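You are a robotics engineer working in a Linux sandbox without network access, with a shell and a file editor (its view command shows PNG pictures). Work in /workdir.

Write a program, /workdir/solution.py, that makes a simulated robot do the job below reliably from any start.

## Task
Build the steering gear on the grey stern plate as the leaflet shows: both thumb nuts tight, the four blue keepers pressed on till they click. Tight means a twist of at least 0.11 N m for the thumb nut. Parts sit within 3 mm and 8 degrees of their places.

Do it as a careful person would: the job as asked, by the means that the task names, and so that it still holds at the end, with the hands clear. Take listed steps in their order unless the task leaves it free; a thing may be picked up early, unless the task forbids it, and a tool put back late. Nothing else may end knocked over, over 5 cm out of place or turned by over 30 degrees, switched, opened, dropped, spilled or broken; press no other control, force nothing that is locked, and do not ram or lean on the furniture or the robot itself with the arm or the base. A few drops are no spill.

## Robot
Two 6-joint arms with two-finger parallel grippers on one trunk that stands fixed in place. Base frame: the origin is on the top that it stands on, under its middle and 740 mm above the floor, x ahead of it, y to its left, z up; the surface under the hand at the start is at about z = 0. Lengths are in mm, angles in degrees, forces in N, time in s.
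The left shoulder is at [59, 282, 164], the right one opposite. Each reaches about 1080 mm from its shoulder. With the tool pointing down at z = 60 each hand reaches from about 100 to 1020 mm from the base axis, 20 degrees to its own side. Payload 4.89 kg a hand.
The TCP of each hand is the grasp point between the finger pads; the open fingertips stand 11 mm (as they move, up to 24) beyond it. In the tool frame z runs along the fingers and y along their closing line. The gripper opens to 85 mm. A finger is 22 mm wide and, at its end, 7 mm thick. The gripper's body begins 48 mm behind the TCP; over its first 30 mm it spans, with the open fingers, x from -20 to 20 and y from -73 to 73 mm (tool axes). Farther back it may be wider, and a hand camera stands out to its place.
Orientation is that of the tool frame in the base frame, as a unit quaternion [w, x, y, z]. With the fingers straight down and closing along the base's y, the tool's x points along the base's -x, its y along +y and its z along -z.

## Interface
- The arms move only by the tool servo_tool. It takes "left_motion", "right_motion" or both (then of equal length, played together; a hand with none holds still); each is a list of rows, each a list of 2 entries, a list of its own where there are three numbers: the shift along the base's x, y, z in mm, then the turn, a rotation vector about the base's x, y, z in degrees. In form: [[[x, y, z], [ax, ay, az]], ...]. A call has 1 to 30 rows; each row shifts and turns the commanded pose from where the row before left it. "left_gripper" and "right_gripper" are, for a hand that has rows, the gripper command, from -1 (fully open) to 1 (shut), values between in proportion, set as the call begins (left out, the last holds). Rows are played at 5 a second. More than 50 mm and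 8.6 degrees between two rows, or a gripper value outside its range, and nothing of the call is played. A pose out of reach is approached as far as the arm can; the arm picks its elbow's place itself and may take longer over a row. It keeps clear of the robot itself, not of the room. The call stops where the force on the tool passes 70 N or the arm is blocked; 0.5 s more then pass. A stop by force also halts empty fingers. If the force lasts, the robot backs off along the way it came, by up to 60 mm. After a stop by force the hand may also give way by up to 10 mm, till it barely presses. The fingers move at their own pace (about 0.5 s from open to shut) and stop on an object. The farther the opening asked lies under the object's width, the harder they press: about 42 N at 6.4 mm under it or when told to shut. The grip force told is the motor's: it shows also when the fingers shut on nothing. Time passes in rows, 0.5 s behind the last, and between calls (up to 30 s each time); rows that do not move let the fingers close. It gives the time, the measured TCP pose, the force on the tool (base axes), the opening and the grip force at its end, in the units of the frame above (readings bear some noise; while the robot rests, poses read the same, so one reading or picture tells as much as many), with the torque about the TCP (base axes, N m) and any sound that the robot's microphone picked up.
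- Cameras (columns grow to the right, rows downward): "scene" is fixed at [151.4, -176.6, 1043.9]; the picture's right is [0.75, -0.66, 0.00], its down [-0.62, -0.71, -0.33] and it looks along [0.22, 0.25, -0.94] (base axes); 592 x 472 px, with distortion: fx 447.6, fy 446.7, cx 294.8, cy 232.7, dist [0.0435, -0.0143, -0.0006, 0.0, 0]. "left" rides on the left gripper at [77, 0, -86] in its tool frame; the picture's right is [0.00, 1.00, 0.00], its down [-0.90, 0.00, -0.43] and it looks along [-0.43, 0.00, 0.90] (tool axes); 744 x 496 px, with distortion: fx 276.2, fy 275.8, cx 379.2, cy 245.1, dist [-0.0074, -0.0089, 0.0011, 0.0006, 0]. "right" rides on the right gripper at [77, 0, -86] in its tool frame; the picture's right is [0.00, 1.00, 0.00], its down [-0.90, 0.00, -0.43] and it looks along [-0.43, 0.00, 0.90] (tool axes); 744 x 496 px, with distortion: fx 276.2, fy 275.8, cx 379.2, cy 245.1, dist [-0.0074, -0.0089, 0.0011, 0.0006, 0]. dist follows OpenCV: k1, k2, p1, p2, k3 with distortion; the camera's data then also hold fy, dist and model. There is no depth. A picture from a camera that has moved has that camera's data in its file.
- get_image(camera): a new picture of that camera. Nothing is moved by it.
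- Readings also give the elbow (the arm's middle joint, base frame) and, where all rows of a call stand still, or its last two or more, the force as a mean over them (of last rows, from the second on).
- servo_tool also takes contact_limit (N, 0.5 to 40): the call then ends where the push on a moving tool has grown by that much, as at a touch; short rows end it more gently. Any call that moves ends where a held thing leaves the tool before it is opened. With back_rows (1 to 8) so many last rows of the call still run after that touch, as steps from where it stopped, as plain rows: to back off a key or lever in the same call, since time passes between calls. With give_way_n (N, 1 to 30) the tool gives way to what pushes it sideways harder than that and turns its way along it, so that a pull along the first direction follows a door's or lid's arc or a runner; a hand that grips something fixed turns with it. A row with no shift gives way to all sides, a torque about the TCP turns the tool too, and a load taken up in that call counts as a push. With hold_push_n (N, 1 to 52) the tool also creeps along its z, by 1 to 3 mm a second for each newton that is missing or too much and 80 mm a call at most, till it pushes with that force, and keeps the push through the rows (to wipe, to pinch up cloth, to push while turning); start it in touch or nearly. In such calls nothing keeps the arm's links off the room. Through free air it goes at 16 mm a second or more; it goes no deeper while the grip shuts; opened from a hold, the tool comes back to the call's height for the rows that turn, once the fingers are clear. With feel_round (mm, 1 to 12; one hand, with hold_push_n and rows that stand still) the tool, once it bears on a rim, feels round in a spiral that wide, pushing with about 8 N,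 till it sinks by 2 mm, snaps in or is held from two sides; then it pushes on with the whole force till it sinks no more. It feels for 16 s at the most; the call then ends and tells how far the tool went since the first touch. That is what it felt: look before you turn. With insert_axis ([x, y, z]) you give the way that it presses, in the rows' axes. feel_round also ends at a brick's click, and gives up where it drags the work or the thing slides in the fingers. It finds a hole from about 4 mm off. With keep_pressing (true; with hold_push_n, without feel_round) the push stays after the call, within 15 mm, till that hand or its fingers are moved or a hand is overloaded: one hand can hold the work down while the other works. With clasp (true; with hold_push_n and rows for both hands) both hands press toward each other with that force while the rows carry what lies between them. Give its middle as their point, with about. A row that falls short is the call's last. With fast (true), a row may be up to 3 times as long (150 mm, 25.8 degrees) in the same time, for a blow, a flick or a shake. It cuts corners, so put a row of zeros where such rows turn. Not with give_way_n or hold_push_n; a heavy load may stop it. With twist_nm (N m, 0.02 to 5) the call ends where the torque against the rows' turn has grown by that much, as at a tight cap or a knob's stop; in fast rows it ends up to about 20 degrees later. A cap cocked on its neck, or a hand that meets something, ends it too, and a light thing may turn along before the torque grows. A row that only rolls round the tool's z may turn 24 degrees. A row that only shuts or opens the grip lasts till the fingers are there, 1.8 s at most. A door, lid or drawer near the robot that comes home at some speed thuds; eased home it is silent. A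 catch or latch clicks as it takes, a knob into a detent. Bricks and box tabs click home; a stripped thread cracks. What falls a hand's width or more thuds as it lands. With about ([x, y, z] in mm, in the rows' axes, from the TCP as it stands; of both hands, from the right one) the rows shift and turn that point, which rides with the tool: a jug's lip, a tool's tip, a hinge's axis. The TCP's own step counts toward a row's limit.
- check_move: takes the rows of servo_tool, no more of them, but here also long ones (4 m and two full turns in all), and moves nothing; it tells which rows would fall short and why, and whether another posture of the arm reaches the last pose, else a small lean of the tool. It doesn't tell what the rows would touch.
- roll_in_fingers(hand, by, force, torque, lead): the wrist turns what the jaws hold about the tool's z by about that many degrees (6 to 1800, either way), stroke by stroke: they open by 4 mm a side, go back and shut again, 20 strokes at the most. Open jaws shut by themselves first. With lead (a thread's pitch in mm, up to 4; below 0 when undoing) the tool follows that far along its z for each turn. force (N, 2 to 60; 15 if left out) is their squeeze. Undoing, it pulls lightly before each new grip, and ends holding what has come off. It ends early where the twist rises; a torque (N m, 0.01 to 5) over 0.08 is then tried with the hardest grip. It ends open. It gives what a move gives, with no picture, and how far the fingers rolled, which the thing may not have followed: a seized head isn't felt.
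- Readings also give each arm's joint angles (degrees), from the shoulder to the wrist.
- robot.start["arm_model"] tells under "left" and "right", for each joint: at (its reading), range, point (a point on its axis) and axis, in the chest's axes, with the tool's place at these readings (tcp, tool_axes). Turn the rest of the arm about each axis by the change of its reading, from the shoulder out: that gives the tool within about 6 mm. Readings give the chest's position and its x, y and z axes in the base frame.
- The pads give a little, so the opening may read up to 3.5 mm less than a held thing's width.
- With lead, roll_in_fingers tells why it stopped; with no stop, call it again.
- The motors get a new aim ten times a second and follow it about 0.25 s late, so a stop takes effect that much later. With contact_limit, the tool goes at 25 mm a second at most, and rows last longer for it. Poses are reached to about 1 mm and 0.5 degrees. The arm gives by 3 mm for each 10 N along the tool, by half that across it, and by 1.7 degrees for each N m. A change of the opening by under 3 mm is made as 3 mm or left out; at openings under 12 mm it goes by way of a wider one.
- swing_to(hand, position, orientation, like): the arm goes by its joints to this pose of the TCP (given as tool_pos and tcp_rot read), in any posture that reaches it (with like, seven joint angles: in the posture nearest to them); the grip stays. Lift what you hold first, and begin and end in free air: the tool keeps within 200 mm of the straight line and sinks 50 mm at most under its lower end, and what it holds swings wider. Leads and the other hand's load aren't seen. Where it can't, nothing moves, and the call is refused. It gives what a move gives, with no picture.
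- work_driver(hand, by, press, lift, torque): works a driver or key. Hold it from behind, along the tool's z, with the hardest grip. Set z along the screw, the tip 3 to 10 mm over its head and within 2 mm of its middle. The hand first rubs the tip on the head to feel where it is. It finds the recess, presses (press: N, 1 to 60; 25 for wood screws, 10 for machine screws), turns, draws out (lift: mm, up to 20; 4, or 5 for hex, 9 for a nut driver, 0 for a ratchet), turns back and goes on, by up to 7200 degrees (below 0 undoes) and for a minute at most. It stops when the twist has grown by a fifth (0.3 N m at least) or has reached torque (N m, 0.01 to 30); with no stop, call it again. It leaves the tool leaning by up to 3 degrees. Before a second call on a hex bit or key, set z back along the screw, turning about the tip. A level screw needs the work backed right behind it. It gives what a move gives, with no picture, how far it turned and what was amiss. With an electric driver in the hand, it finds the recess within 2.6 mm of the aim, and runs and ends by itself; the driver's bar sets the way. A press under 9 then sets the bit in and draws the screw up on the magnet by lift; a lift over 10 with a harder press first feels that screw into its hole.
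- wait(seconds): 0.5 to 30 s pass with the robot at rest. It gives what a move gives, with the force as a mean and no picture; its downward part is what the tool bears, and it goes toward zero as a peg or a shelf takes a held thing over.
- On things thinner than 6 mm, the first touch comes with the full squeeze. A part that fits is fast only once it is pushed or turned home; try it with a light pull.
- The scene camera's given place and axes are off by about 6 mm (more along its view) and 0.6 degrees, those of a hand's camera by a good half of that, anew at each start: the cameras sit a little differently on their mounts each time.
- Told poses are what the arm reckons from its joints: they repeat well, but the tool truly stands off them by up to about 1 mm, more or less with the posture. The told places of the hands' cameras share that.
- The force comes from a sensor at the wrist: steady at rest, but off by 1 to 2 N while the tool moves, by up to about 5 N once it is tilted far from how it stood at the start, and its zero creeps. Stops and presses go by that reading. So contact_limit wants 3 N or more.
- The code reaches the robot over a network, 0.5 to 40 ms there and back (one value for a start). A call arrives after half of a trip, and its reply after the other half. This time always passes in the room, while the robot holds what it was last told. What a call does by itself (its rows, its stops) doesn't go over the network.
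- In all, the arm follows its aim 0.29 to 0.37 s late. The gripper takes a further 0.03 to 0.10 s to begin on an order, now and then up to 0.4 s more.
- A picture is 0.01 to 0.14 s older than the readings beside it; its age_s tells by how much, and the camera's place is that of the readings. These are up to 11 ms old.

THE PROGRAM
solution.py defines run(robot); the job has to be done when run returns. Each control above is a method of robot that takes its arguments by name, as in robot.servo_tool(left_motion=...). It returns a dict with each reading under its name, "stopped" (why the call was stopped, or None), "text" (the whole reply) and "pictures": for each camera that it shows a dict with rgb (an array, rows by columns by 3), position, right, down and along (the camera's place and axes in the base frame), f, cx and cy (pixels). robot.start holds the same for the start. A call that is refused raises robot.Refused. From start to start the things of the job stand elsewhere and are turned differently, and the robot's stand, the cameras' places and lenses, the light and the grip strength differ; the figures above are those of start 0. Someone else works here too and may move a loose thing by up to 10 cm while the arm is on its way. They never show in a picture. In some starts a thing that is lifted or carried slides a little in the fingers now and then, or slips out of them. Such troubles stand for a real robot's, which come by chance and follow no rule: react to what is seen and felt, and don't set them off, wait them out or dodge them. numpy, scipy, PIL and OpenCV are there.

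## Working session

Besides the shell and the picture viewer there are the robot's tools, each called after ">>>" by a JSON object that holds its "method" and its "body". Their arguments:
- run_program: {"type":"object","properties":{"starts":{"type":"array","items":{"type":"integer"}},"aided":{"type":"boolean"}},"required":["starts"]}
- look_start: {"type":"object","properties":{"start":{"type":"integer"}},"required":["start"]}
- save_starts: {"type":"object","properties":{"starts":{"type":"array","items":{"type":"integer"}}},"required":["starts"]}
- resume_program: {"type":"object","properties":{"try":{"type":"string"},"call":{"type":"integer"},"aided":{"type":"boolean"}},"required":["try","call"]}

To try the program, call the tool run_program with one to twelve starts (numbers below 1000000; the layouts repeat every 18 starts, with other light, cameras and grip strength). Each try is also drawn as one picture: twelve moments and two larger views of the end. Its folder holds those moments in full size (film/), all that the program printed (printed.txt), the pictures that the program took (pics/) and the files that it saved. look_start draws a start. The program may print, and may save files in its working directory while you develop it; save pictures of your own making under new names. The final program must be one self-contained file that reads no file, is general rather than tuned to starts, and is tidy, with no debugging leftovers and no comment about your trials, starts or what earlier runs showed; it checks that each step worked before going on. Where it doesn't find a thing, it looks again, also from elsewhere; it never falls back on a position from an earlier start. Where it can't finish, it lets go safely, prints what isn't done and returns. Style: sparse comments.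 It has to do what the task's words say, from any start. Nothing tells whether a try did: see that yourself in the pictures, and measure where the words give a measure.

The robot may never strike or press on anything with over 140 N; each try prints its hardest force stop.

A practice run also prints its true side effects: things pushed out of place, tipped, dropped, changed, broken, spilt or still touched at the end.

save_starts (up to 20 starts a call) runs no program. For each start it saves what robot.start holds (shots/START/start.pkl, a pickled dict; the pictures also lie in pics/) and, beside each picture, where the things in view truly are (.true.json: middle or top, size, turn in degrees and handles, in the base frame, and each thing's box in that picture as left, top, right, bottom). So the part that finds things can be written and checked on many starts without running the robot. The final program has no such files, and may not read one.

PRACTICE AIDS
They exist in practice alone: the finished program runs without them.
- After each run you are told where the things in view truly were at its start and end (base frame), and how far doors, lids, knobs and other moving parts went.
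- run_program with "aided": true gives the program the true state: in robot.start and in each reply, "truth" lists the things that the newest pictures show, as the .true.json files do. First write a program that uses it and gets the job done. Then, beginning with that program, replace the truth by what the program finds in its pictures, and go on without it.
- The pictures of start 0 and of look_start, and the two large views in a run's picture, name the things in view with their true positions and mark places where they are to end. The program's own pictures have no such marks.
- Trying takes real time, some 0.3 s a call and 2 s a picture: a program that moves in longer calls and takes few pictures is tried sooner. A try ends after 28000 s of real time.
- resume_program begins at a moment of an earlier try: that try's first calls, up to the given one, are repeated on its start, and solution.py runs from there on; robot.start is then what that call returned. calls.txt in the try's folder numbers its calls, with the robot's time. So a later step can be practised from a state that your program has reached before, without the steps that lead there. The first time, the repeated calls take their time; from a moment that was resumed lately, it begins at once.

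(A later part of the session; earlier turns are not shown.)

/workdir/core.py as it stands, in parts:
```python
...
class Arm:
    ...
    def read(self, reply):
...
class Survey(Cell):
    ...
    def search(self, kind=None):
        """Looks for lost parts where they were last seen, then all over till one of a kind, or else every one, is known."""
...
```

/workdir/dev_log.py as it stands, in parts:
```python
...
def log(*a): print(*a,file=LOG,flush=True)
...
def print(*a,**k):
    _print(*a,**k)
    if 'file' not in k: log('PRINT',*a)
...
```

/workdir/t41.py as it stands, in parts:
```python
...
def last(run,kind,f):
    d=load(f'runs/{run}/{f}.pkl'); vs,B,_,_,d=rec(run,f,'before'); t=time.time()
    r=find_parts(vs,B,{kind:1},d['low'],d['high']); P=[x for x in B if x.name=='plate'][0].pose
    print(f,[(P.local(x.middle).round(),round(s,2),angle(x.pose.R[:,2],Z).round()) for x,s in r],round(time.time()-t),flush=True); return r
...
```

>>> {"method": "run_program", "body": {"starts": [67,68,69,70,71,72,73,74,75]}}

```text
start 67: the program ran to its end; ended at 1855 s after 1342 calls; force stops 0; side effects: none; picture: runs/038_start67/film.png
truly, at the start (base frame, mm): steering servo middle [210.0, -315.0, 32.0], turned -102.0 degrees; rudder bush middle [227.0, 2.0, 14.0], turned 28.0 degrees; rudder bush middle [128.0, -213.0, 14.0], turned -55.0 degrees; red tiller middle [312.0, 215.0, 11.0], turned -179.0 degrees; green tiller middle [280.0, -160.0, 7.0], turned 3.0 degrees; servo horn middle [420.0, -21.0, 10.0], turned 132.0 degrees; tie bar middle [495.0, 72.0, 14.0], turned -83.0 degrees; drag link middle [455.0, 70.0, 15.0], turned -90.0 degrees; thumb nut middle [213.0, 162.0, 11.0], turned 47.0 degrees; thumb nut middle [497.0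, -31.0, 11.0], turned 28.0 degrees; link keeper middle [423.0, 155.0, 7.0], turned 11.0 degrees; link keeper middle [372.0, 334.0, 7.0], turned 14.0 degrees; link keeper middle [468.0, -177.0, 7.0], turned 156.0 degrees; link keeper middle [475.0, -141.0, 7.0], turned 68.0 degrees; leaflet middle [664.0, 27.0, 133.0], turned -92.0 degrees; fore deck middle [535.0, 441.0, 9.0], turned -90.0 degrees
truly, at the end (base frame, mm): steering servo middle [270.0, 110.0, 45.0], turned -91.0 degrees; rudder bush middle [370.0, 120.0, 50.0], turned -6.0 degrees; rudder bush middle [371.0, 19.0, 50.0], turned -90.0 degrees; red tiller middle [351.0, 120.0, 57.0], turned -89.0 degrees; green tiller middle [336.0, 20.0, 57.0], turned -90.0 degrees; servo horn middle [285.0, 96.0, 73.0], turned -90.0 degrees; tie bar middle [330.0, 69.0, 71.0], turned -90.0 degrees; drag link middle [300.0, 58.0, 70.0], turned -90.0 degrees; thumb nut middle [270.0, 151.0, 63.0], turned 6.0 degrees; thumb nut middle [270.0, 69.0, 63.0], turned -45.0 degrees; link keeper middle [330.0, 119.0, 80.0], turned -12.0 degrees; link keeper middle [301.0, 96.0, 80.0], turned 23.0 degrees; link keeper middle [329.0, 20.0, 80.0], turned -134.0 degrees; link keeper middle [299.0, 20.0, 79.0], turned 127.0 degrees; leaflet middle [664.0, 27.0, 133.0], turned -92.0 degrees; wheelhouse roof middle [280.0, 390.0, 12.0], turned -90.0 degrees
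Trouble while trying to fit the servo: the left arm didn't arrive: stopped in row 3 (left hand): the held thing left the tool; the commanded pose is now the measured one
Trouble while trying to fit the red tiller: the fingers met something on the way to the red tiller
The steering gear is built.
calls 1342 time 1854.6 cpu 224

start 68: the program ran to its end; ended at 2243 s after 1571 calls; force stops 0; side effects: none; picture: runs/038_start68/film.png
truly, at the start (base frame, mm): steering servo middle [186.0, -263.0, 32.0], turned -175.0 degrees; rudder bush middle [508.0, 186.0, 14.0], turned -6.0 degrees; rudder bush middle [219.0, -6.0, 14.0], turned -81.0 degrees; red tiller middle [452.0, 248.0, 7.0], turned -177.0 degrees; green tiller middle [422.0, -59.0, 9.0], turned -90.0 degrees; servo horn middle [177.0, -145.0, 10.0], turned 72.0 degrees; tie bar middle [495.0, 77.0, 14.0], turned -90.0 degrees; drag link middle [459.0, 64.0, 14.0], turned -89.0 degrees; thumb nut middle [209.0, 227.0, 11.0], turned -167.0 degrees; thumb nut middle [540.0, -245.0, 11.0], turned 69.0 degrees; link keeper middle [133.0, 104.0, 7.0], turned 127.0 degrees; link keeper middle [398.0, 177.0, 7.0], turned 42.0 degrees; link keeper middle [503.0, -56.0, 7.0], turned -81.0 degrees; link keeper middle [355.0, -212.0, 7.0], turned -162.0 degrees; leaflet middle [658.0, 19.0, 133.0], turned -88.0 degrees; fore deck middle [535.0, 441.0, 9.0], turned -90.0 degrees
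truly, at the end (base frame, mm): steering servo middle [270.0, 110.0, 45.0], turned -91.0 degrees; rudder bush middle [370.0, 120.0, 50.0], turned -61.0 degrees; rudder bush middle [371.0, 20.0, 50.0], turned -90.0 degrees; red tiller middle [350.0, 120.0, 57.0], turned -89.0 degrees; green tiller middle [336.0, 19.0, 57.0], turned -89.0 degrees; servo horn middle [285.0, 96.0, 73.0], turned -91.0 degrees; tie bar middle [329.0, 69.0, 71.0], turned -90.0 degrees; drag link middle [300.0, 57.0, 70.0], turned 90.0 degrees; thumb nut middle [270.0, 151.0, 63.0], turned 169.0 degrees; thumb nut middle [270.0, 69.0, 63.0], turned 111.0 degrees; link keeper middle [300.0, 95.0, 80.0], turned 90.0 degrees; link keeper middle [329.0, 120.0, 80.0], turned -20.0 degrees; link keeper middle [330.0, 19.0, 80.0], turned -31.0 degrees; link keeper middle [300.0, 19.0, 79.0], turned -112.0 degrees; leaflet middle [658.0, 19.0, 133.0], turned -88.0 degrees; wheelhouse roof middle [280.0, 390.0, 12.0], turned -90.0 degrees
Trouble while trying to fit the nut: the nut isn't where it was
Trouble while trying to fit the green tiller: the right arm didn't arrive: stopped in row 18 (right hand): the held thing left the tool; the commanded pose is now the measured one
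The steering gear is built.
calls 1571 time 2242.8 cpu 256

start 69: the program ran to its end; ended at 1873 s after 1360 calls; force stops 0; side effects: none; picture: runs/038_start69/film.png
truly, at the start (base frame, mm): steering servo middle [156.0, -142.0, 32.0], turned -84.0 degrees; rudder bush middle [317.0, 213.0, 18.0], turned 162.0 degrees; rudder bush middle [353.0, -262.0, 14.0], turned 23.0 degrees; red tiller middle [165.0, 25.0, 9.0], turned -22.0 degrees; green tiller middle [266.0, -79.0, 13.0], turned 76.0 degrees; servo horn middle [109.0, -182.0, 10.0], turned 174.0 degrees; tie bar middle [484.0, -36.0, 3.0], turned -90.0 degrees; drag link middle [405.0, 20.0, 15.0], turned -90.0 degrees; thumb nut middle [555.0, 226.0, 11.0], turned 155.0 degrees; thumb nut middle [257.0, 131.0, 12.0], turned -173.0 degrees; link keeper middle [410.0, 285.0, 7.0], turned 94.0 degrees; link keeper middle [410.0, 120.0, 7.0], turned 166.0 degrees; link keeper middle [340.0, -403.0, 7.0], turned -142.0 degrees; link keeper middle [431.0, -245.0, 7.0], turned 12.0 degrees; leaflet middle [609.0, -36.0, 133.0], turned -91.0 degrees
truly, at the end (base frame, mm): steering servo middle [220.0, 60.0, 45.0], turned -90.0 degrees; rudder bush middle [320.0, 69.0, 50.0], turned 130.0 degrees; rudder bush middle [320.0, -30.0, 50.0], turned -67.0 degrees; red tiller middle [300.0, 69.0, 57.0], turned -90.0 degrees; green tiller middle [286.0, -30.0, 57.0], turned -90.0 degrees; servo horn middle [235.0, 46.0, 73.0], turned -90.0 degrees; tie bar middle [279.0, 20.0, 71.0], turned -90.0 degrees; drag link middle [250.0, 8.0, 70.0], turned -90.0 degrees; thumb nut middle [220.0, 19.0, 63.0], turned -174.0 degrees; thumb nut middle [220.0, 101.0, 63.0], turned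 130.0 degrees; link keeper middle [249.0, -30.0, 79.0], turned 58.0 degrees; link keeper middle [279.0, 69.0, 80.0], turned 118.0 degrees; link keeper middle [251.0, 46.0, 80.0], turned -120.0 degrees; link keeper middle [279.0, -30.0, 80.0], turned 80.0 degrees; leaflet middle [609.0, -36.0, 133.0], turned -91.0 degrees; wheelhouse roof middle [230.0, 340.0, 12.0], turned -90.0 degrees
Trouble while trying to fit the nut: the nut isn't where it was
The steering gear is built.
calls 1360 time 1873.5 cpu 244

start 70: the program ran to its end; ended at 1595 s after 1155 calls; force stops 0; side effects: none; picture: runs/038_start70/film.png
truly, at the start (base frame, mm): steering servo middle [73.0, -82.0, 32.0], turned -8.0 degrees; rudder bush middle [214.0, -35.0, 14.0], turned 6.0 degrees; rudder bush middle [331.0, -307.0, 14.0], turned -39.0 degrees; red tiller middle [445.0, -166.0, 7.0], turned 114.0 degrees; green tiller middle [512.0, -283.0, 7.0], turned -28.0 degrees; servo horn middle [475.0, -327.0, 10.0], turned -19.0 degrees; tie bar middle [496.0, -36.0, 14.0], turned -85.0 degrees; drag link middle [455.0, -30.0, 15.0], turned -90.0 degrees; thumb nut middle [153.0, 46.0, 11.0], turned 114.0 degrees; thumb nut middle [414.0, -338.0, 11.0], turned 32.0 degrees; link keeper middle [194.0, 153.0, 7.0], turned 21.0 degrees; link keeper middle [116.0, 138.0, 7.0], turned 46.0 degrees; link keeper middle [297.0, 86.0, 7.0], turned -57.0 degrees; link keeper middle [200.0, -316.0, 7.0], turned 1.0 degrees; leaflet middle [642.0, -3.0, 133.0], turned -89.0 degrees
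truly, at the end (base frame, mm): steering servo middle [270.0, 10.0, 45.0], turned -90.0 degrees; rudder bush middle [370.0, 20.0, 50.0], turned 44.0 degrees; rudder bush middle [370.0, -80.0, 50.0], turned 21.0 degrees; red tiller middle [350.0, 19.0, 57.0], turned -89.0 degrees; green tiller middle [336.0, -80.0, 57.0], turned -89.0 degrees; servo horn middle [285.0, -4.0, 73.0], turned -90.0 degrees; tie bar middle [330.0, -31.0, 71.0], turned -90.0 degrees; drag link middle [300.0, -43.0, 70.0], turned -90.0 degrees; thumb nut middle [270.0, 51.0, 63.0], turned 69.0 degrees; thumb nut middle [270.0, -31.0, 63.0], turned 74.0 degrees; link keeper middle [329.0, 19.0, 80.0], turned 26.0 degrees; link keeper middle [329.0, -80.0, 80.0], turned 46.0 degrees; link keeper middle [299.0, -81.0, 79.0], turned -104.0 degrees; link keeper middle [301.0, -4.0, 80.0], turned -10.0 degrees; leaflet middle [642.0, -3.0, 133.0], turned -89.0 degrees; aft deck middle [405.0, 346.0, 16.0], turned -90.0 degrees
The steering gear is built.
calls 1155 time 1595.3 cpu 198

start 71: the program ran to its end; ended at 1678 s after 1207 calls; force stops 0; side effects: none; picture: runs/038_start71/film.png
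truly, at the start (base frame, mm): steering servo middle [306.0, -350.0, 32.0], turned -8.0 degrees; rudder bush middle [198.0, 39.0, 14.0], turned 99.0 degrees; rudder bush middle [201.0, -15.0, 14.0], turned -94.0 degrees; red tiller middle [202.0, 242.0, 7.0], turned 66.0 degrees; green tiller middle [412.0, 110.0, 11.0], turned -180.0 degrees; servo horn middle [519.0, -306.0, 10.0], turned -119.0 degrees; tie bar middle [503.0, 40.0, 14.0], turned -87.0 degrees; drag link middle [455.0, 20.0, 15.0], turned -90.0 degrees; thumb nut middle [219.0, 87.0, 11.0], turned 129.0 degrees; thumb nut middle [170.0, 147.0, 11.0], turned 5.0 degrees; link keeper middle [621.0, 267.0, 7.0], turned -104.0 degrees; link keeper middle [443.0, 109.0, 7.0], turned -51.0 degrees; link keeper middle [444.0, -246.0, 7.0], turned 36.0 degrees; link keeper middle [495.0, -107.0, 7.0], turned 28.0 degrees; leaflet middle [645.0, 11.0, 133.0], turned -93.0 degrees; fore deck middle [535.0, 391.0, 9.0], turned -90.0 degrees
truly, at the end (base frame, mm): steering servo middle [270.0, 60.0, 45.0], turned -90.0 degrees; rudder bush middle [370.0, -30.0, 50.0], turned 119.0 degrees; rudder bush middle [370.0, 70.0, 50.0], turned -67.0 degrees; red tiller middle [350.0, 70.0, 57.0], turned -91.0 degrees; green tiller middle [336.0, -30.0, 57.0], turned -91.0 degrees; servo horn middle [285.0, 46.0, 73.0], turned -90.0 degrees; tie bar middle [329.0, 20.0, 71.0], turned -90.0 degrees; drag link middle [300.0, 8.0, 70.0], turned -90.0 degrees; thumb nut middle [270.0, 19.0, 63.0], turned 20.0 degrees; thumb nut middle [270.0, 101.0, 63.0], turned -45.0 degrees; link keeper middle [301.0, 46.0, 80.0], turned -89.0 degrees; link keeper middle [329.0, 70.0, 80.0], turned -81.0 degrees; link keeper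 middle [329.0, -30.0, 80.0], turned 111.0 degrees; link keeper middle [299.0, -29.0, 79.0], turned 66.0 degrees; leaflet middle [645.0, 11.0, 133.0], turned -93.0 degrees; wheelhouse roof middle [280.0, 340.0, 12.0], turned -90.0 degrees
The steering gear is built.
calls 1207 time 1678.2 cpu 218

start 72: the program ran to its end; ended at 2162 s after 1500 calls; force stops 0; side effects: none; picture: runs/038_start72/film.png
truly, at the start (base frame, mm): steering servo middle [166.0, -225.0, 32.0], turned -92.0 degrees; rudder bush middle [454.0, -3.0, 14.0], turned 112.0 degrees; rudder bush middle [394.0, -25.0, 14.0], turned 23.0 degrees; red tiller middle [352.0, 324.0, 7.0], turned 81.0 degrees; green tiller middle [476.0, -218.0, 7.0], turned 0.0 degrees; servo horn middle [534.0, -122.0, 10.0], turned 177.0 degrees; tie bar middle [505.0, 70.0, 14.0], turned -90.0 degrees; drag link middle [454.0, 77.0, 14.0], turned -91.0 degrees; thumb nut middle [145.0, 294.0, 11.0], turned -40.0 degrees; thumb nut middle [487.0, -61.0, 11.0], turned 154.0 degrees; link keeper middle [210.0, 134.0, 7.0], turned -88.0 degrees; link keeper middle [465.0, 224.0, 7.0], turned -77.0 degrees; link keeper middle [374.0, -244.0, 7.0], turned 174.0 degrees; link keeper middle [436.0, 175.0, 7.0], turned -3.0 degrees; leaflet middle [667.0, 32.0, 133.0], turned -89.0 degrees; fore deck middle [535.0, 441.0, 9.0], turned -90.0 degrees
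truly, at the end (base frame, mm): steering servo middle [270.0, 110.0, 45.0], turned -90.0 degrees; rudder bush middle [370.0, 120.0, 50.0], turned 82.0 degrees; rudder bush middle [371.0, 20.0, 50.0], turned 0.0 degrees; red tiller middle [350.0, 119.0, 57.0], turned -89.0 degrees; green tiller middle [336.0, 19.0, 57.0], turned -89.0 degrees; servo horn middle [285.0, 96.0, 73.0], turned -90.0 degrees; tie bar middle [329.0, 69.0, 71.0], turned -90.0 degrees; drag link middle [300.0, 58.0, 70.0], turned -90.0 degrees; thumb nut middle [270.0, 151.0, 63.0], turned -72.0 degrees; thumb nut middle [270.0, 69.0, 63.0], turned 179.0 degrees; link keeper middle [301.0, 96.0, 80.0], turned -126.0 degrees; link keeper middle [329.0, 119.0, 80.0], turned -110.0 degrees; link keeper middle [300.0, 19.0, 79.0], turned -131.0 degrees; link keeper middle [330.0, 19.0, 80.0], turned -47.0 degrees; leaflet middle [667.0, 32.0, 133.0], turned -89.0 degrees; wheelhouse roof middle [280.0, 390.0, 12.0], turned -90.0 degrees
Trouble while trying to fit the nut: the nut isn't where it was
Trouble while trying to fit the nut: the right arm didn't arrive: stopped in row 5 (right hand): the held thing left the tool; the commanded pose is now the measured one
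The steering gear is built.
calls 1500 time 2161.7 cpu 243

start 73: the program ran to its end; ended at 1783 s after 1281 calls; force stops 0; side effects: none; picture: runs/038_start73/film.png
truly, at the start (base frame, mm): steering servo middle [166.0, -190.0, 32.0], turned 36.0 degrees; rudder bush middle [150.0, -52.0, 14.0], turned 163.0 degrees; rudder bush middle [202.0, -123.0, 14.0], turned 2.0 degrees; red tiller middle [220.0, 98.0, 10.0], turned -12.0 degrees; green tiller middle [370.0, -303.0, 7.0], turned -149.0 degrees; servo horn middle [462.0, -69.0, 10.0], turned 27.0 degrees; tie bar middle [506.0, 49.0, 14.0], turned -92.0 degrees; drag link middle [455.0, 70.0, 15.0], turned -90.0 degrees; thumb nut middle [401.0, 197.0, 11.0], turned 0.0 degrees; thumb nut middle [530.0, -102.0, 11.0], turned 98.0 degrees; link keeper middle [516.0, 229.0, 7.0], turned -139.0 degrees; link keeper middle [170.0, 265.0, 7.0], turned 57.0 degrees; link keeper middle [421.0, -13.0, 7.0], turned 129.0 degrees; link keeper middle [456.0, -8.0, 7.0], turned -80.0 degrees; leaflet middle [667.0, 57.0, 133.0], turned -89.0 degrees; fore deck middle [535.0, 441.0, 9.0], turned -90.0 degrees
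truly, at the end (base frame, mm): steering servo middle [270.0, 110.0, 45.0], turned -90.0 degrees; rudder bush middle [371.0, 20.0, 50.0], turned -172.0 degrees; rudder bush middle [370.0, 120.0, 50.0], turned -5.0 degrees; red tiller middle [351.0, 119.0, 57.0], turned -89.0 degrees; green tiller middle [336.0, 20.0, 57.0], turned -89.0 degrees; servo horn middle [285.0, 96.0, 73.0], turned -90.0 degrees; tie bar middle [330.0, 69.0, 71.0], turned -90.0 degrees; drag link middle [300.0, 58.0, 70.0], turned -90.0 degrees; thumb nut middle [270.0, 151.0, 63.0], turned -56.0 degrees; thumb nut middle [270.0, 69.0, 63.0], turned 123.0 degrees; link keeper middle [329.0, 119.0, 80.0], turned -166.0 degrees; link keeper middle [301.0, 96.0, 80.0], turned 61.0 degrees; link keeper middle [330.0, 20.0, 80.0], turned 174.0 degrees; link keeper middle [300.0, 19.0, 79.0], turned -34.0 degrees; leaflet middle [667.0, 57.0, 133.0], turned -89.0 degrees; wheelhouse roof middle [280.0, 390.0, 12.0], turned -90.0 degrees
Trouble while trying to fit the horn: the horn isn't where it was
The steering gear is built.
calls 1281 time 1783.2 cpu 226

start 74: the program ran to its end; ended at 1650 s after 1189 calls; force stops 0; side effects: none; picture: runs/038_start74/film.png
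truly, at the start (base frame, mm): steering servo middle [134.0, -131.0, 32.0], turned -176.0 degrees; rudder bush middle [487.0, 210.0, 14.0], turned -174.0 degrees; rudder bush middle [132.0, -60.0, 14.0], turned -46.0 degrees; red tiller middle [146.0, 136.0, 7.0], turned -162.0 degrees; green tiller middle [435.0, -431.0, 7.0], turned 27.0 degrees; servo horn middle [285.0, -409.0, 10.0], turned 152.0 degrees; tie bar middle [503.0, -48.0, 14.0], turned -95.0 degrees; drag link middle [455.0, -30.0, 15.0], turned -90.0 degrees; thumb nut middle [177.0, 10.0, 11.0], turned -166.0 degrees; thumb nut middle [222.0, -9.0, 11.0], turned -135.0 degrees; link keeper middle [479.0, 172.0, 7.0], turned -62.0 degrees; link keeper middle [420.0, 223.0, 7.0], turned -127.0 degrees; link keeper middle [533.0, 170.0, 7.0], turned -86.0 degrees; link keeper middle [443.0, -337.0, 7.0], turned -166.0 degrees; leaflet middle [638.0, -146.0, 133.0], turned -90.0 degrees; fore deck middle [535.0, 341.0, 9.0], turned -90.0 degrees
truly, at the end (base frame, mm): steering servo middle [270.0, 10.0, 45.0], turned -90.0 degrees; rudder bush middle [370.0, 20.0, 50.0], turned 162.0 degrees; rudder bush middle [371.0, -80.0, 50.0], turned -40.0 degrees; red tiller middle [350.0, 20.0, 57.0], turned -91.0 degrees; green tiller middle [336.0, -79.0, 57.0], turned -91.0 degrees; servo horn middle [285.0, -4.0, 73.0], turned -89.0 degrees; tie bar middle [330.0, -30.0, 71.0], turned -90.0 degrees; drag link middle [300.0, -41.0, 70.0], turned -90.0 degrees; thumb nut middle [270.0, -31.0, 63.0], turned -175.0 degrees; thumb nut middle [270.0, 51.0, 63.0], turned 153.0 degrees; link keeper middle [300.0, -79.0, 79.0], turned -114.0 degrees; link keeper middle [301.0, -3.0, 80.0], turned -144.0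 degrees; link keeper middle [329.0, 20.0, 80.0], turned -130.0 degrees; link keeper middle [330.0, -79.0, 80.0], turned -129.0 degrees; leaflet middle [638.0, -146.0, 133.0], turned -90.0 degrees; aft deck middle [405.0, 345.0, 16.0], turned -90.0 degrees
The steering gear is built.
calls 1189 time 1650.2 cpu 224

start 75: the program ran to its end; ended at 1746 s after 1287 calls; force stops 0; side effects: none; picture: runs/038_start75/film.png
truly, at the start (base frame, mm): steering servo middle [512.0, -255.0, 32.0], turned 52.0 degrees; rudder bush middle [268.0, -54.0, 8.0], turned -161.0 degrees; rudder bush middle [385.0, -102.0, 18.0], turned 132.0 degrees; red tiller middle [118.0, 190.0, 7.0], turned 148.0 degrees; green tiller middle [159.0, -19.0, 7.0], turned 152.0 degrees; servo horn middle [211.0, -157.0, 10.0], turned 11.0 degrees; tie bar middle [517.0, 63.0, 14.0], turned -90.0 degrees; drag link middle [455.0, 70.0, 15.0], turned -90.0 degrees; thumb nut middle [413.0, 58.0, 12.0], turned -178.0 degrees; thumb nut middle [157.0, -122.0, 11.0], turned -111.0 degrees; link keeper middle [396.0, 166.0, 7.0], turned 30.0 degrees; link keeper middle [177.0, 119.0, 7.0], turned 24.0 degrees; link keeper middle [427.0, -235.0, 7.0], turned 37.0 degrees; link keeper middle [488.0, 244.0, 7.0], turned -156.0 degrees; leaflet middle [656.0, 29.0, 133.0], turned -94.0 degrees
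truly, at the end (base frame, mm): steering servo middle [270.0, 110.0, 45.0], turned -90.0 degrees; rudder bush middle [370.0, 20.0, 50.0], turned 137.0 degrees; rudder bush middle [370.0, 120.0, 50.0], turned -180.0 degrees; red tiller middle [351.0, 120.0, 57.0], turned -89.0 degrees; green tiller middle [336.0, 20.0, 57.0], turned -90.0 degrees; servo horn middle [285.0, 96.0, 73.0], turned -89.0 degrees; tie bar middle [329.0, 69.0, 71.0], turned -90.0 degrees; drag link middle [300.0, 58.0, 70.0], turned -91.0 degrees; thumb nut middle [270.0, 151.0, 63.0], turned 127.0 degrees; thumb nut middle [270.0, 69.0, 63.0], turned -113.0 degrees; link keeper middle [301.0, 96.0, 80.0], turned -43.0 degrees; link keeper middle [299.0, 20.0, 79.0], turned 36.0 degrees; link keeper middle [329.0, 20.0, 80.0], turned 87.0 degrees; link keeper middle [330.0, 119.0, 80.0], turned 176.0 degrees; leaflet middle [656.0, 29.0, 133.0], turned -94.0 degrees; wheelhouse roof middle [280.0, 390.0, 12.0], turned -90.0 degrees
The steering gear is built.
calls 1287 time 1746.3 cpu 231
```

```bash
cd /workdir; for s in 67 68 69 70 71 72 73 74 75; do f=runs/038_start$s/log.txt; echo "$s reach:$(grep -c 'out of reach' $f) leant:$(grep -c leant $f) snap:$(grep -c 'snap' $f) swing:$(grep -c ' swin ' $f) picks:$(grep -c PICK $f) thud:$(grep -c thud $f) maxF:$(python3 -c "
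import re,numpy as np
print(max((round(float(np.linalg.norm(np.array(m.split(),float)))),w) for w,m in re.findall(r' (\S+) p\[[^]]*\] F\[([^]]*)\]',open('$f').read()) if 'press_on' not in w and 'bear' not in w and 'wait' not in w))")"; done; grep -h "heard" runs/038*/log.txt | sed -E 's/.*(heard[^;]*).*/\1/' | cut -c1-60 | sort | uniq -c; grep -h "fingers met" -B7 runs/038_start67/log.txt | cut -c1-230
```

```text
67 reach:0 leant:0 snap:4 swing:0 picks:18 thud:0 maxF:(6, 'roll<tighten')
68 reach:0 leant:0 snap:4 swing:0 picks:18 thud:1 maxF:(7, 'roll<tighten')
69 reach:0 leant:0 snap:4 swing:0 picks:19 thud:0 maxF:(10, 'feel<push_home')
70 reach:0 leant:0 snap:4 swing:0 picks:15 thud:0 maxF:(12, 'feel<push_home')
71 reach:0 leant:0 snap:4 swing:0 picks:16 thud:0 maxF:(7, 'roll<tighten')
72 reach:0 leant:0 snap:4 swing:0 picks:17 thud:0 maxF:(8, 'roll<tighten')
73 reach:0 leant:0 snap:4 swing:0 picks:16 thud:0 maxF:(10, 'roll<tighten')
74 reach:0 leant:0 snap:4 swing:0 picks:15 thud:0 maxF:(8, 'roll<tighten')
75 reach:0 leant:0 snap:4 swing:0 picks:16 thud:0 maxF:(7, 'roll<tighten')
     36 heard: snap
      1 heard: thud
#572 861s r wait take<pick p[  63.4  -352.06   37.49] F[-2.  -3.2  1.8] T[ 0.17 -0.41 -0.46] g25.2/0.0  
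CONFIRM gree 0.71/377 d0.1 *red  0.81/293 d2.3
#574 862s r serv glide<take p[  59.59 -348.86   33.4 ] F[-1.2 -3.7  1.6] T[ 0.21 -0.33 -0.45] g25.2/0.0  right joints allow a turn about the tool's z of: [160.0, -180.0]
#575 864s r serv feel<take p[  42.15 -338.78   22.75] F[-1.4 -3.3  2.5] T[ 0.13 -0.44 -0.45] g25.2/0.2  right joints allow a turn about the tool's z of: [160.0, -180.0]
#576 866s r serv feel<take p[  40.95 -338.68   21.55] F[-2.  -3.3  2.9] T[ 0.16 -0.42 -0.46] g25.5/0.0 stopped in row 4 (right hand): TOUCH right joints allow a turn about the tool's z of: [160.0, -180.0]
#577 866s r serv take<pick p[  41.05 -338.78   21.55] F[-2.1 -3.5  2.6] T[ 0.19 -0.4  -0.5 ] g25.5/0.1  right joints allow a turn about the tool's z of: [160.0, -180.0]
#578 868s r serv take<pick p[  68.91 -354.55   39.78] F[-1.8 -3.1  1.7] T[ 0.14 -0.39 -0.46] g25.5/0.0  right joints allow a turn about the tool's z of: [160.0, -180.0]
PRINT Trouble while trying to fit the red tiller: the fingers met something on the way to the red tiller
```

View /workdir/runs/038_start68/film.png

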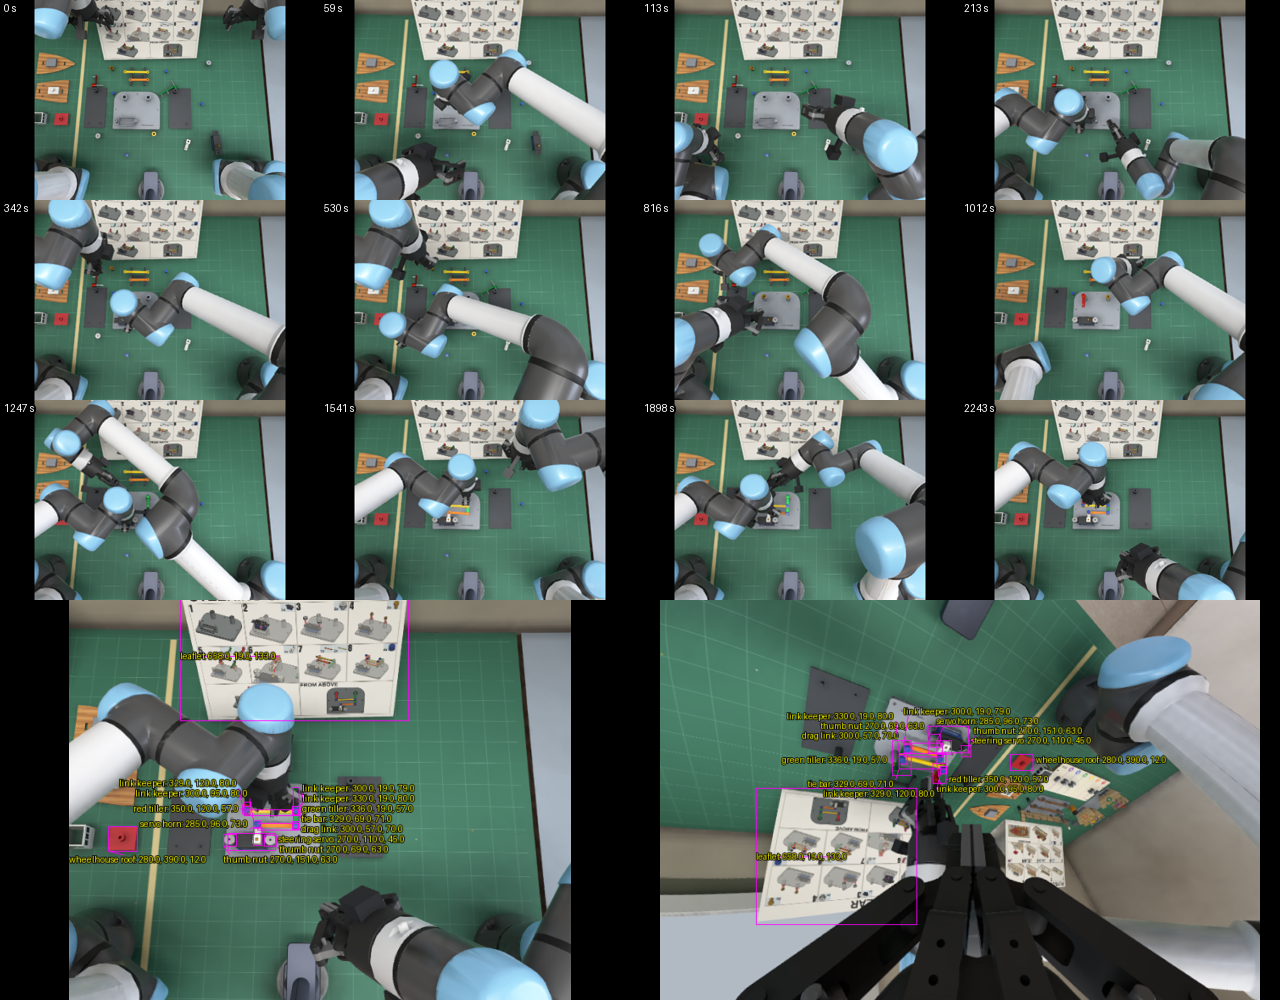

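```bash
cd /workdir && python3 - <<'EOF'
import re,glob
for f in sorted(glob.glob('runs/0*/log.txt')):
    L=open(f).read().split('\n'); last=None; n=0
    for i,l in enumerate(L):
        if l.startswith('PICK'): last=l; n+=1; t0=None
        if 'glide<pick' in l and t0 is None: t0=int(l.split()[1][:-1])
        if l.startswith('#') and 'held thing left' in l and 'roll<' not in l:
            w=l.split(); print(f[5:17],n,last.split(' at ')[0][5:],'dt',int(w[1][:-1])-(t0 or 0),w[4],re.search(r'p\[[^]]*\]',l).group(0),re.search(r'row \d+',l).group(0), re.search(r'at \[[^]]*\]',last).group(0))
EOF
```

```text
015_start0/l 4 nut dt 156 recover<build p[-102.01   79.65  128.44] row 4 at [-224.59  223.2     1.49]
015_start0/l 5 nut dt 14 recover<build p[-99.05  80.69 126.2 ] row 4 at [-100.   81.   52.]
015_start0/l 6 nut dt 14 recover<build p[-99.55  80.38 126.7 ] row 4 at [-100.16   81.03   53.29]
015_start1/l 3 nut dt 14 recover<build p[-99.32  38.29 149.96] row 1 at [  77.5  -222.94   -0.48]
015_start1/l 6 nut dt 14 recover<build p[-100.19   80.41  122.21] row 4 at [-100.   81.   52.]
015_start1/l 7 nut dt 14 recover<build p[-100.69   80.51  124.11] row 4 at [-100.56   80.94   52.27]
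015_start15/ 1 servo dt 12 glide<pick p[-163.27 -163.26   81.57] row 3 at [-164.18 -163.1    -0.55]
015_start3/l 3 nut dt 148 recover<build p[-98.75  81.05 125.69] row 4 at [ 41.07 -11.86   0.42]
015_start3/l 4 nut dt 14 recover<build p[-99.76  80.24 124.69] row 4 at [-100.   81.   52.]
015_start4/l 3 nut dt 147 recover<build p[-100.41   81.35  122.75] row 4 at [-120.13  116.92    0.3 ]
015_start4/l 4 nut dt 18 glide<travel p[-63.77  44.85 150.12] row 3 at [-100.   81.   52.]
015_start7/l 1 servo dt 13 glide<travel p[-108.68 -370.81  153.93] row 5 at [-134.7  -407.98    0.31]
021_start5/l 5 bush dt 19 glide<line_up p[  1.74 -50.44  99.54] row 3 at [-248.11  122.02    0.6 ]
021_start5/l 6 red tiller dt 5 glide<travel p[-126.76 -320.86  140.38] row 16 at [-118.17 -127.3     8.27]
022_start10/ 1 servo dt 6 glide<follow p[ -16.99 -332.97  219.67] row 9 at [ -91.64 -434.55   -1.09]
022_start12/ 9 green tiller dt 9 glide<follow p[  53.73 -133.34  182.92] row 18 at [  49.71 -335.11    6.78]
022_start12/ 12 tie bar dt 1 glide<pick p[134.78   0.89  70.74] row 3 at [135.     0.42  11.92]
022_start15/ 13 horn dt 4 glide<follow p[-151.64  -90.41  165.17] row 11 at [-209.34 -187.48   -0.35]
022_start16/ 9 horn dt 2 glide<pick p[ 102.13 -310.89   64.41] row 3 at [ 101.03 -310.88   -1.43]
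023_start38/ 7 red tiller dt 2 glide<pick p[-184.54  246.79   64.35] row 3 at [-184.19  226.97    9.34]
023_start39/ 3 nut dt 3 glide<follow p[ 47.7  -12.14 131.45] row 3 at [ 41.12 -12.26   0.43]
023_start40/ 7 red tiller dt 4 glide<follow p[ 114.48 -221.94  134.73] row 12 at [ 130.3  -273.01    6.25]
023_start42/ 11 keeper dt 5 glide<follow p[141.41 -63.66 151.29] row 6 at [165.65 -80.64  -0.42]
025_start12/ 1 servo dt 3 glide<follow p[ 148.01 -300.07  143.62] row 4 at [ 150.04 -308.59   -2.06]
025_start12/ 6 servo dt 3 glide<follow p[-85.8  -41.71 145.01] row 4 at [-86.61 -49.39  11.67]
025_start12/ 28 keeper dt 3 glide<follow p[-22.52 -61.6  146.45] row 8 at [ 67.54 -71.62  -0.21]
025_start15/ 13 bush dt 3 follow<travel p[153.91 218.95 145.26] row 3 at [153.8  219.68   0.7 ]
025_start16/ 9 bush dt 5 glide<follow p[ -32.67 -269.68  146.23] row 4 at [ -38.57 -277.69   -1.07]
025_start16/ 10 bush dt 2 glide<follow p[ -38.05 -277.07   81.43] row 1 at [ -38.89 -276.35   -0.74]
025_start7/l 17 tie bar dt 5 follow<travel p[167.33   3.95 121.48] row 4 at [167.73   4.06  -0.16]
025_start9/l 2 nut dt 2 glide<follow p[ -69.87 -122.07  340.6 ] row 1 at [191.54 211.37   0.75]
025_start9/l 15 horn dt 8 glide<follow p[  46.88 -104.83  146.06] row 15 at [ 146.2  -347.79   -0.26]
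030_start57/ 6 bush dt 3 glide<follow p[ -11.27 -279.8   151.75] row 5 at [ -26.73 -310.6    -0.45]
034_start60/ 7 green tiller dt 1 glide<pick p[-73.14 174.1   67.61] row 3 at [-91.   156.4   11.87]
034_start64/ 5 bush dt 4 glide<follow p[  0.4  -50.28 141.54] row 15 at [-234.29   -1.59    0.33]
034_start64/ 8 green tiller dt 4 glide<follow p[ 103.24 -282.46   88.95] row 9 at [  91.19 -109.73    6.98]
038_start67/ 1 servo dt 2 glide<pick p[-159.03 -385.77   80.61] row 3 at [-159.28 -385.58   -1.21]
038_start68/ 10 green tiller dt 9 glide<follow p[  91.64 -166.41  152.49] row 18 at [  69.   -365.99    6.82]
038_start72/ 4 nut dt 3 glide<follow p[-258.05  188.93  146.62] row 5 at [-279.31  198.14    0.65]
```

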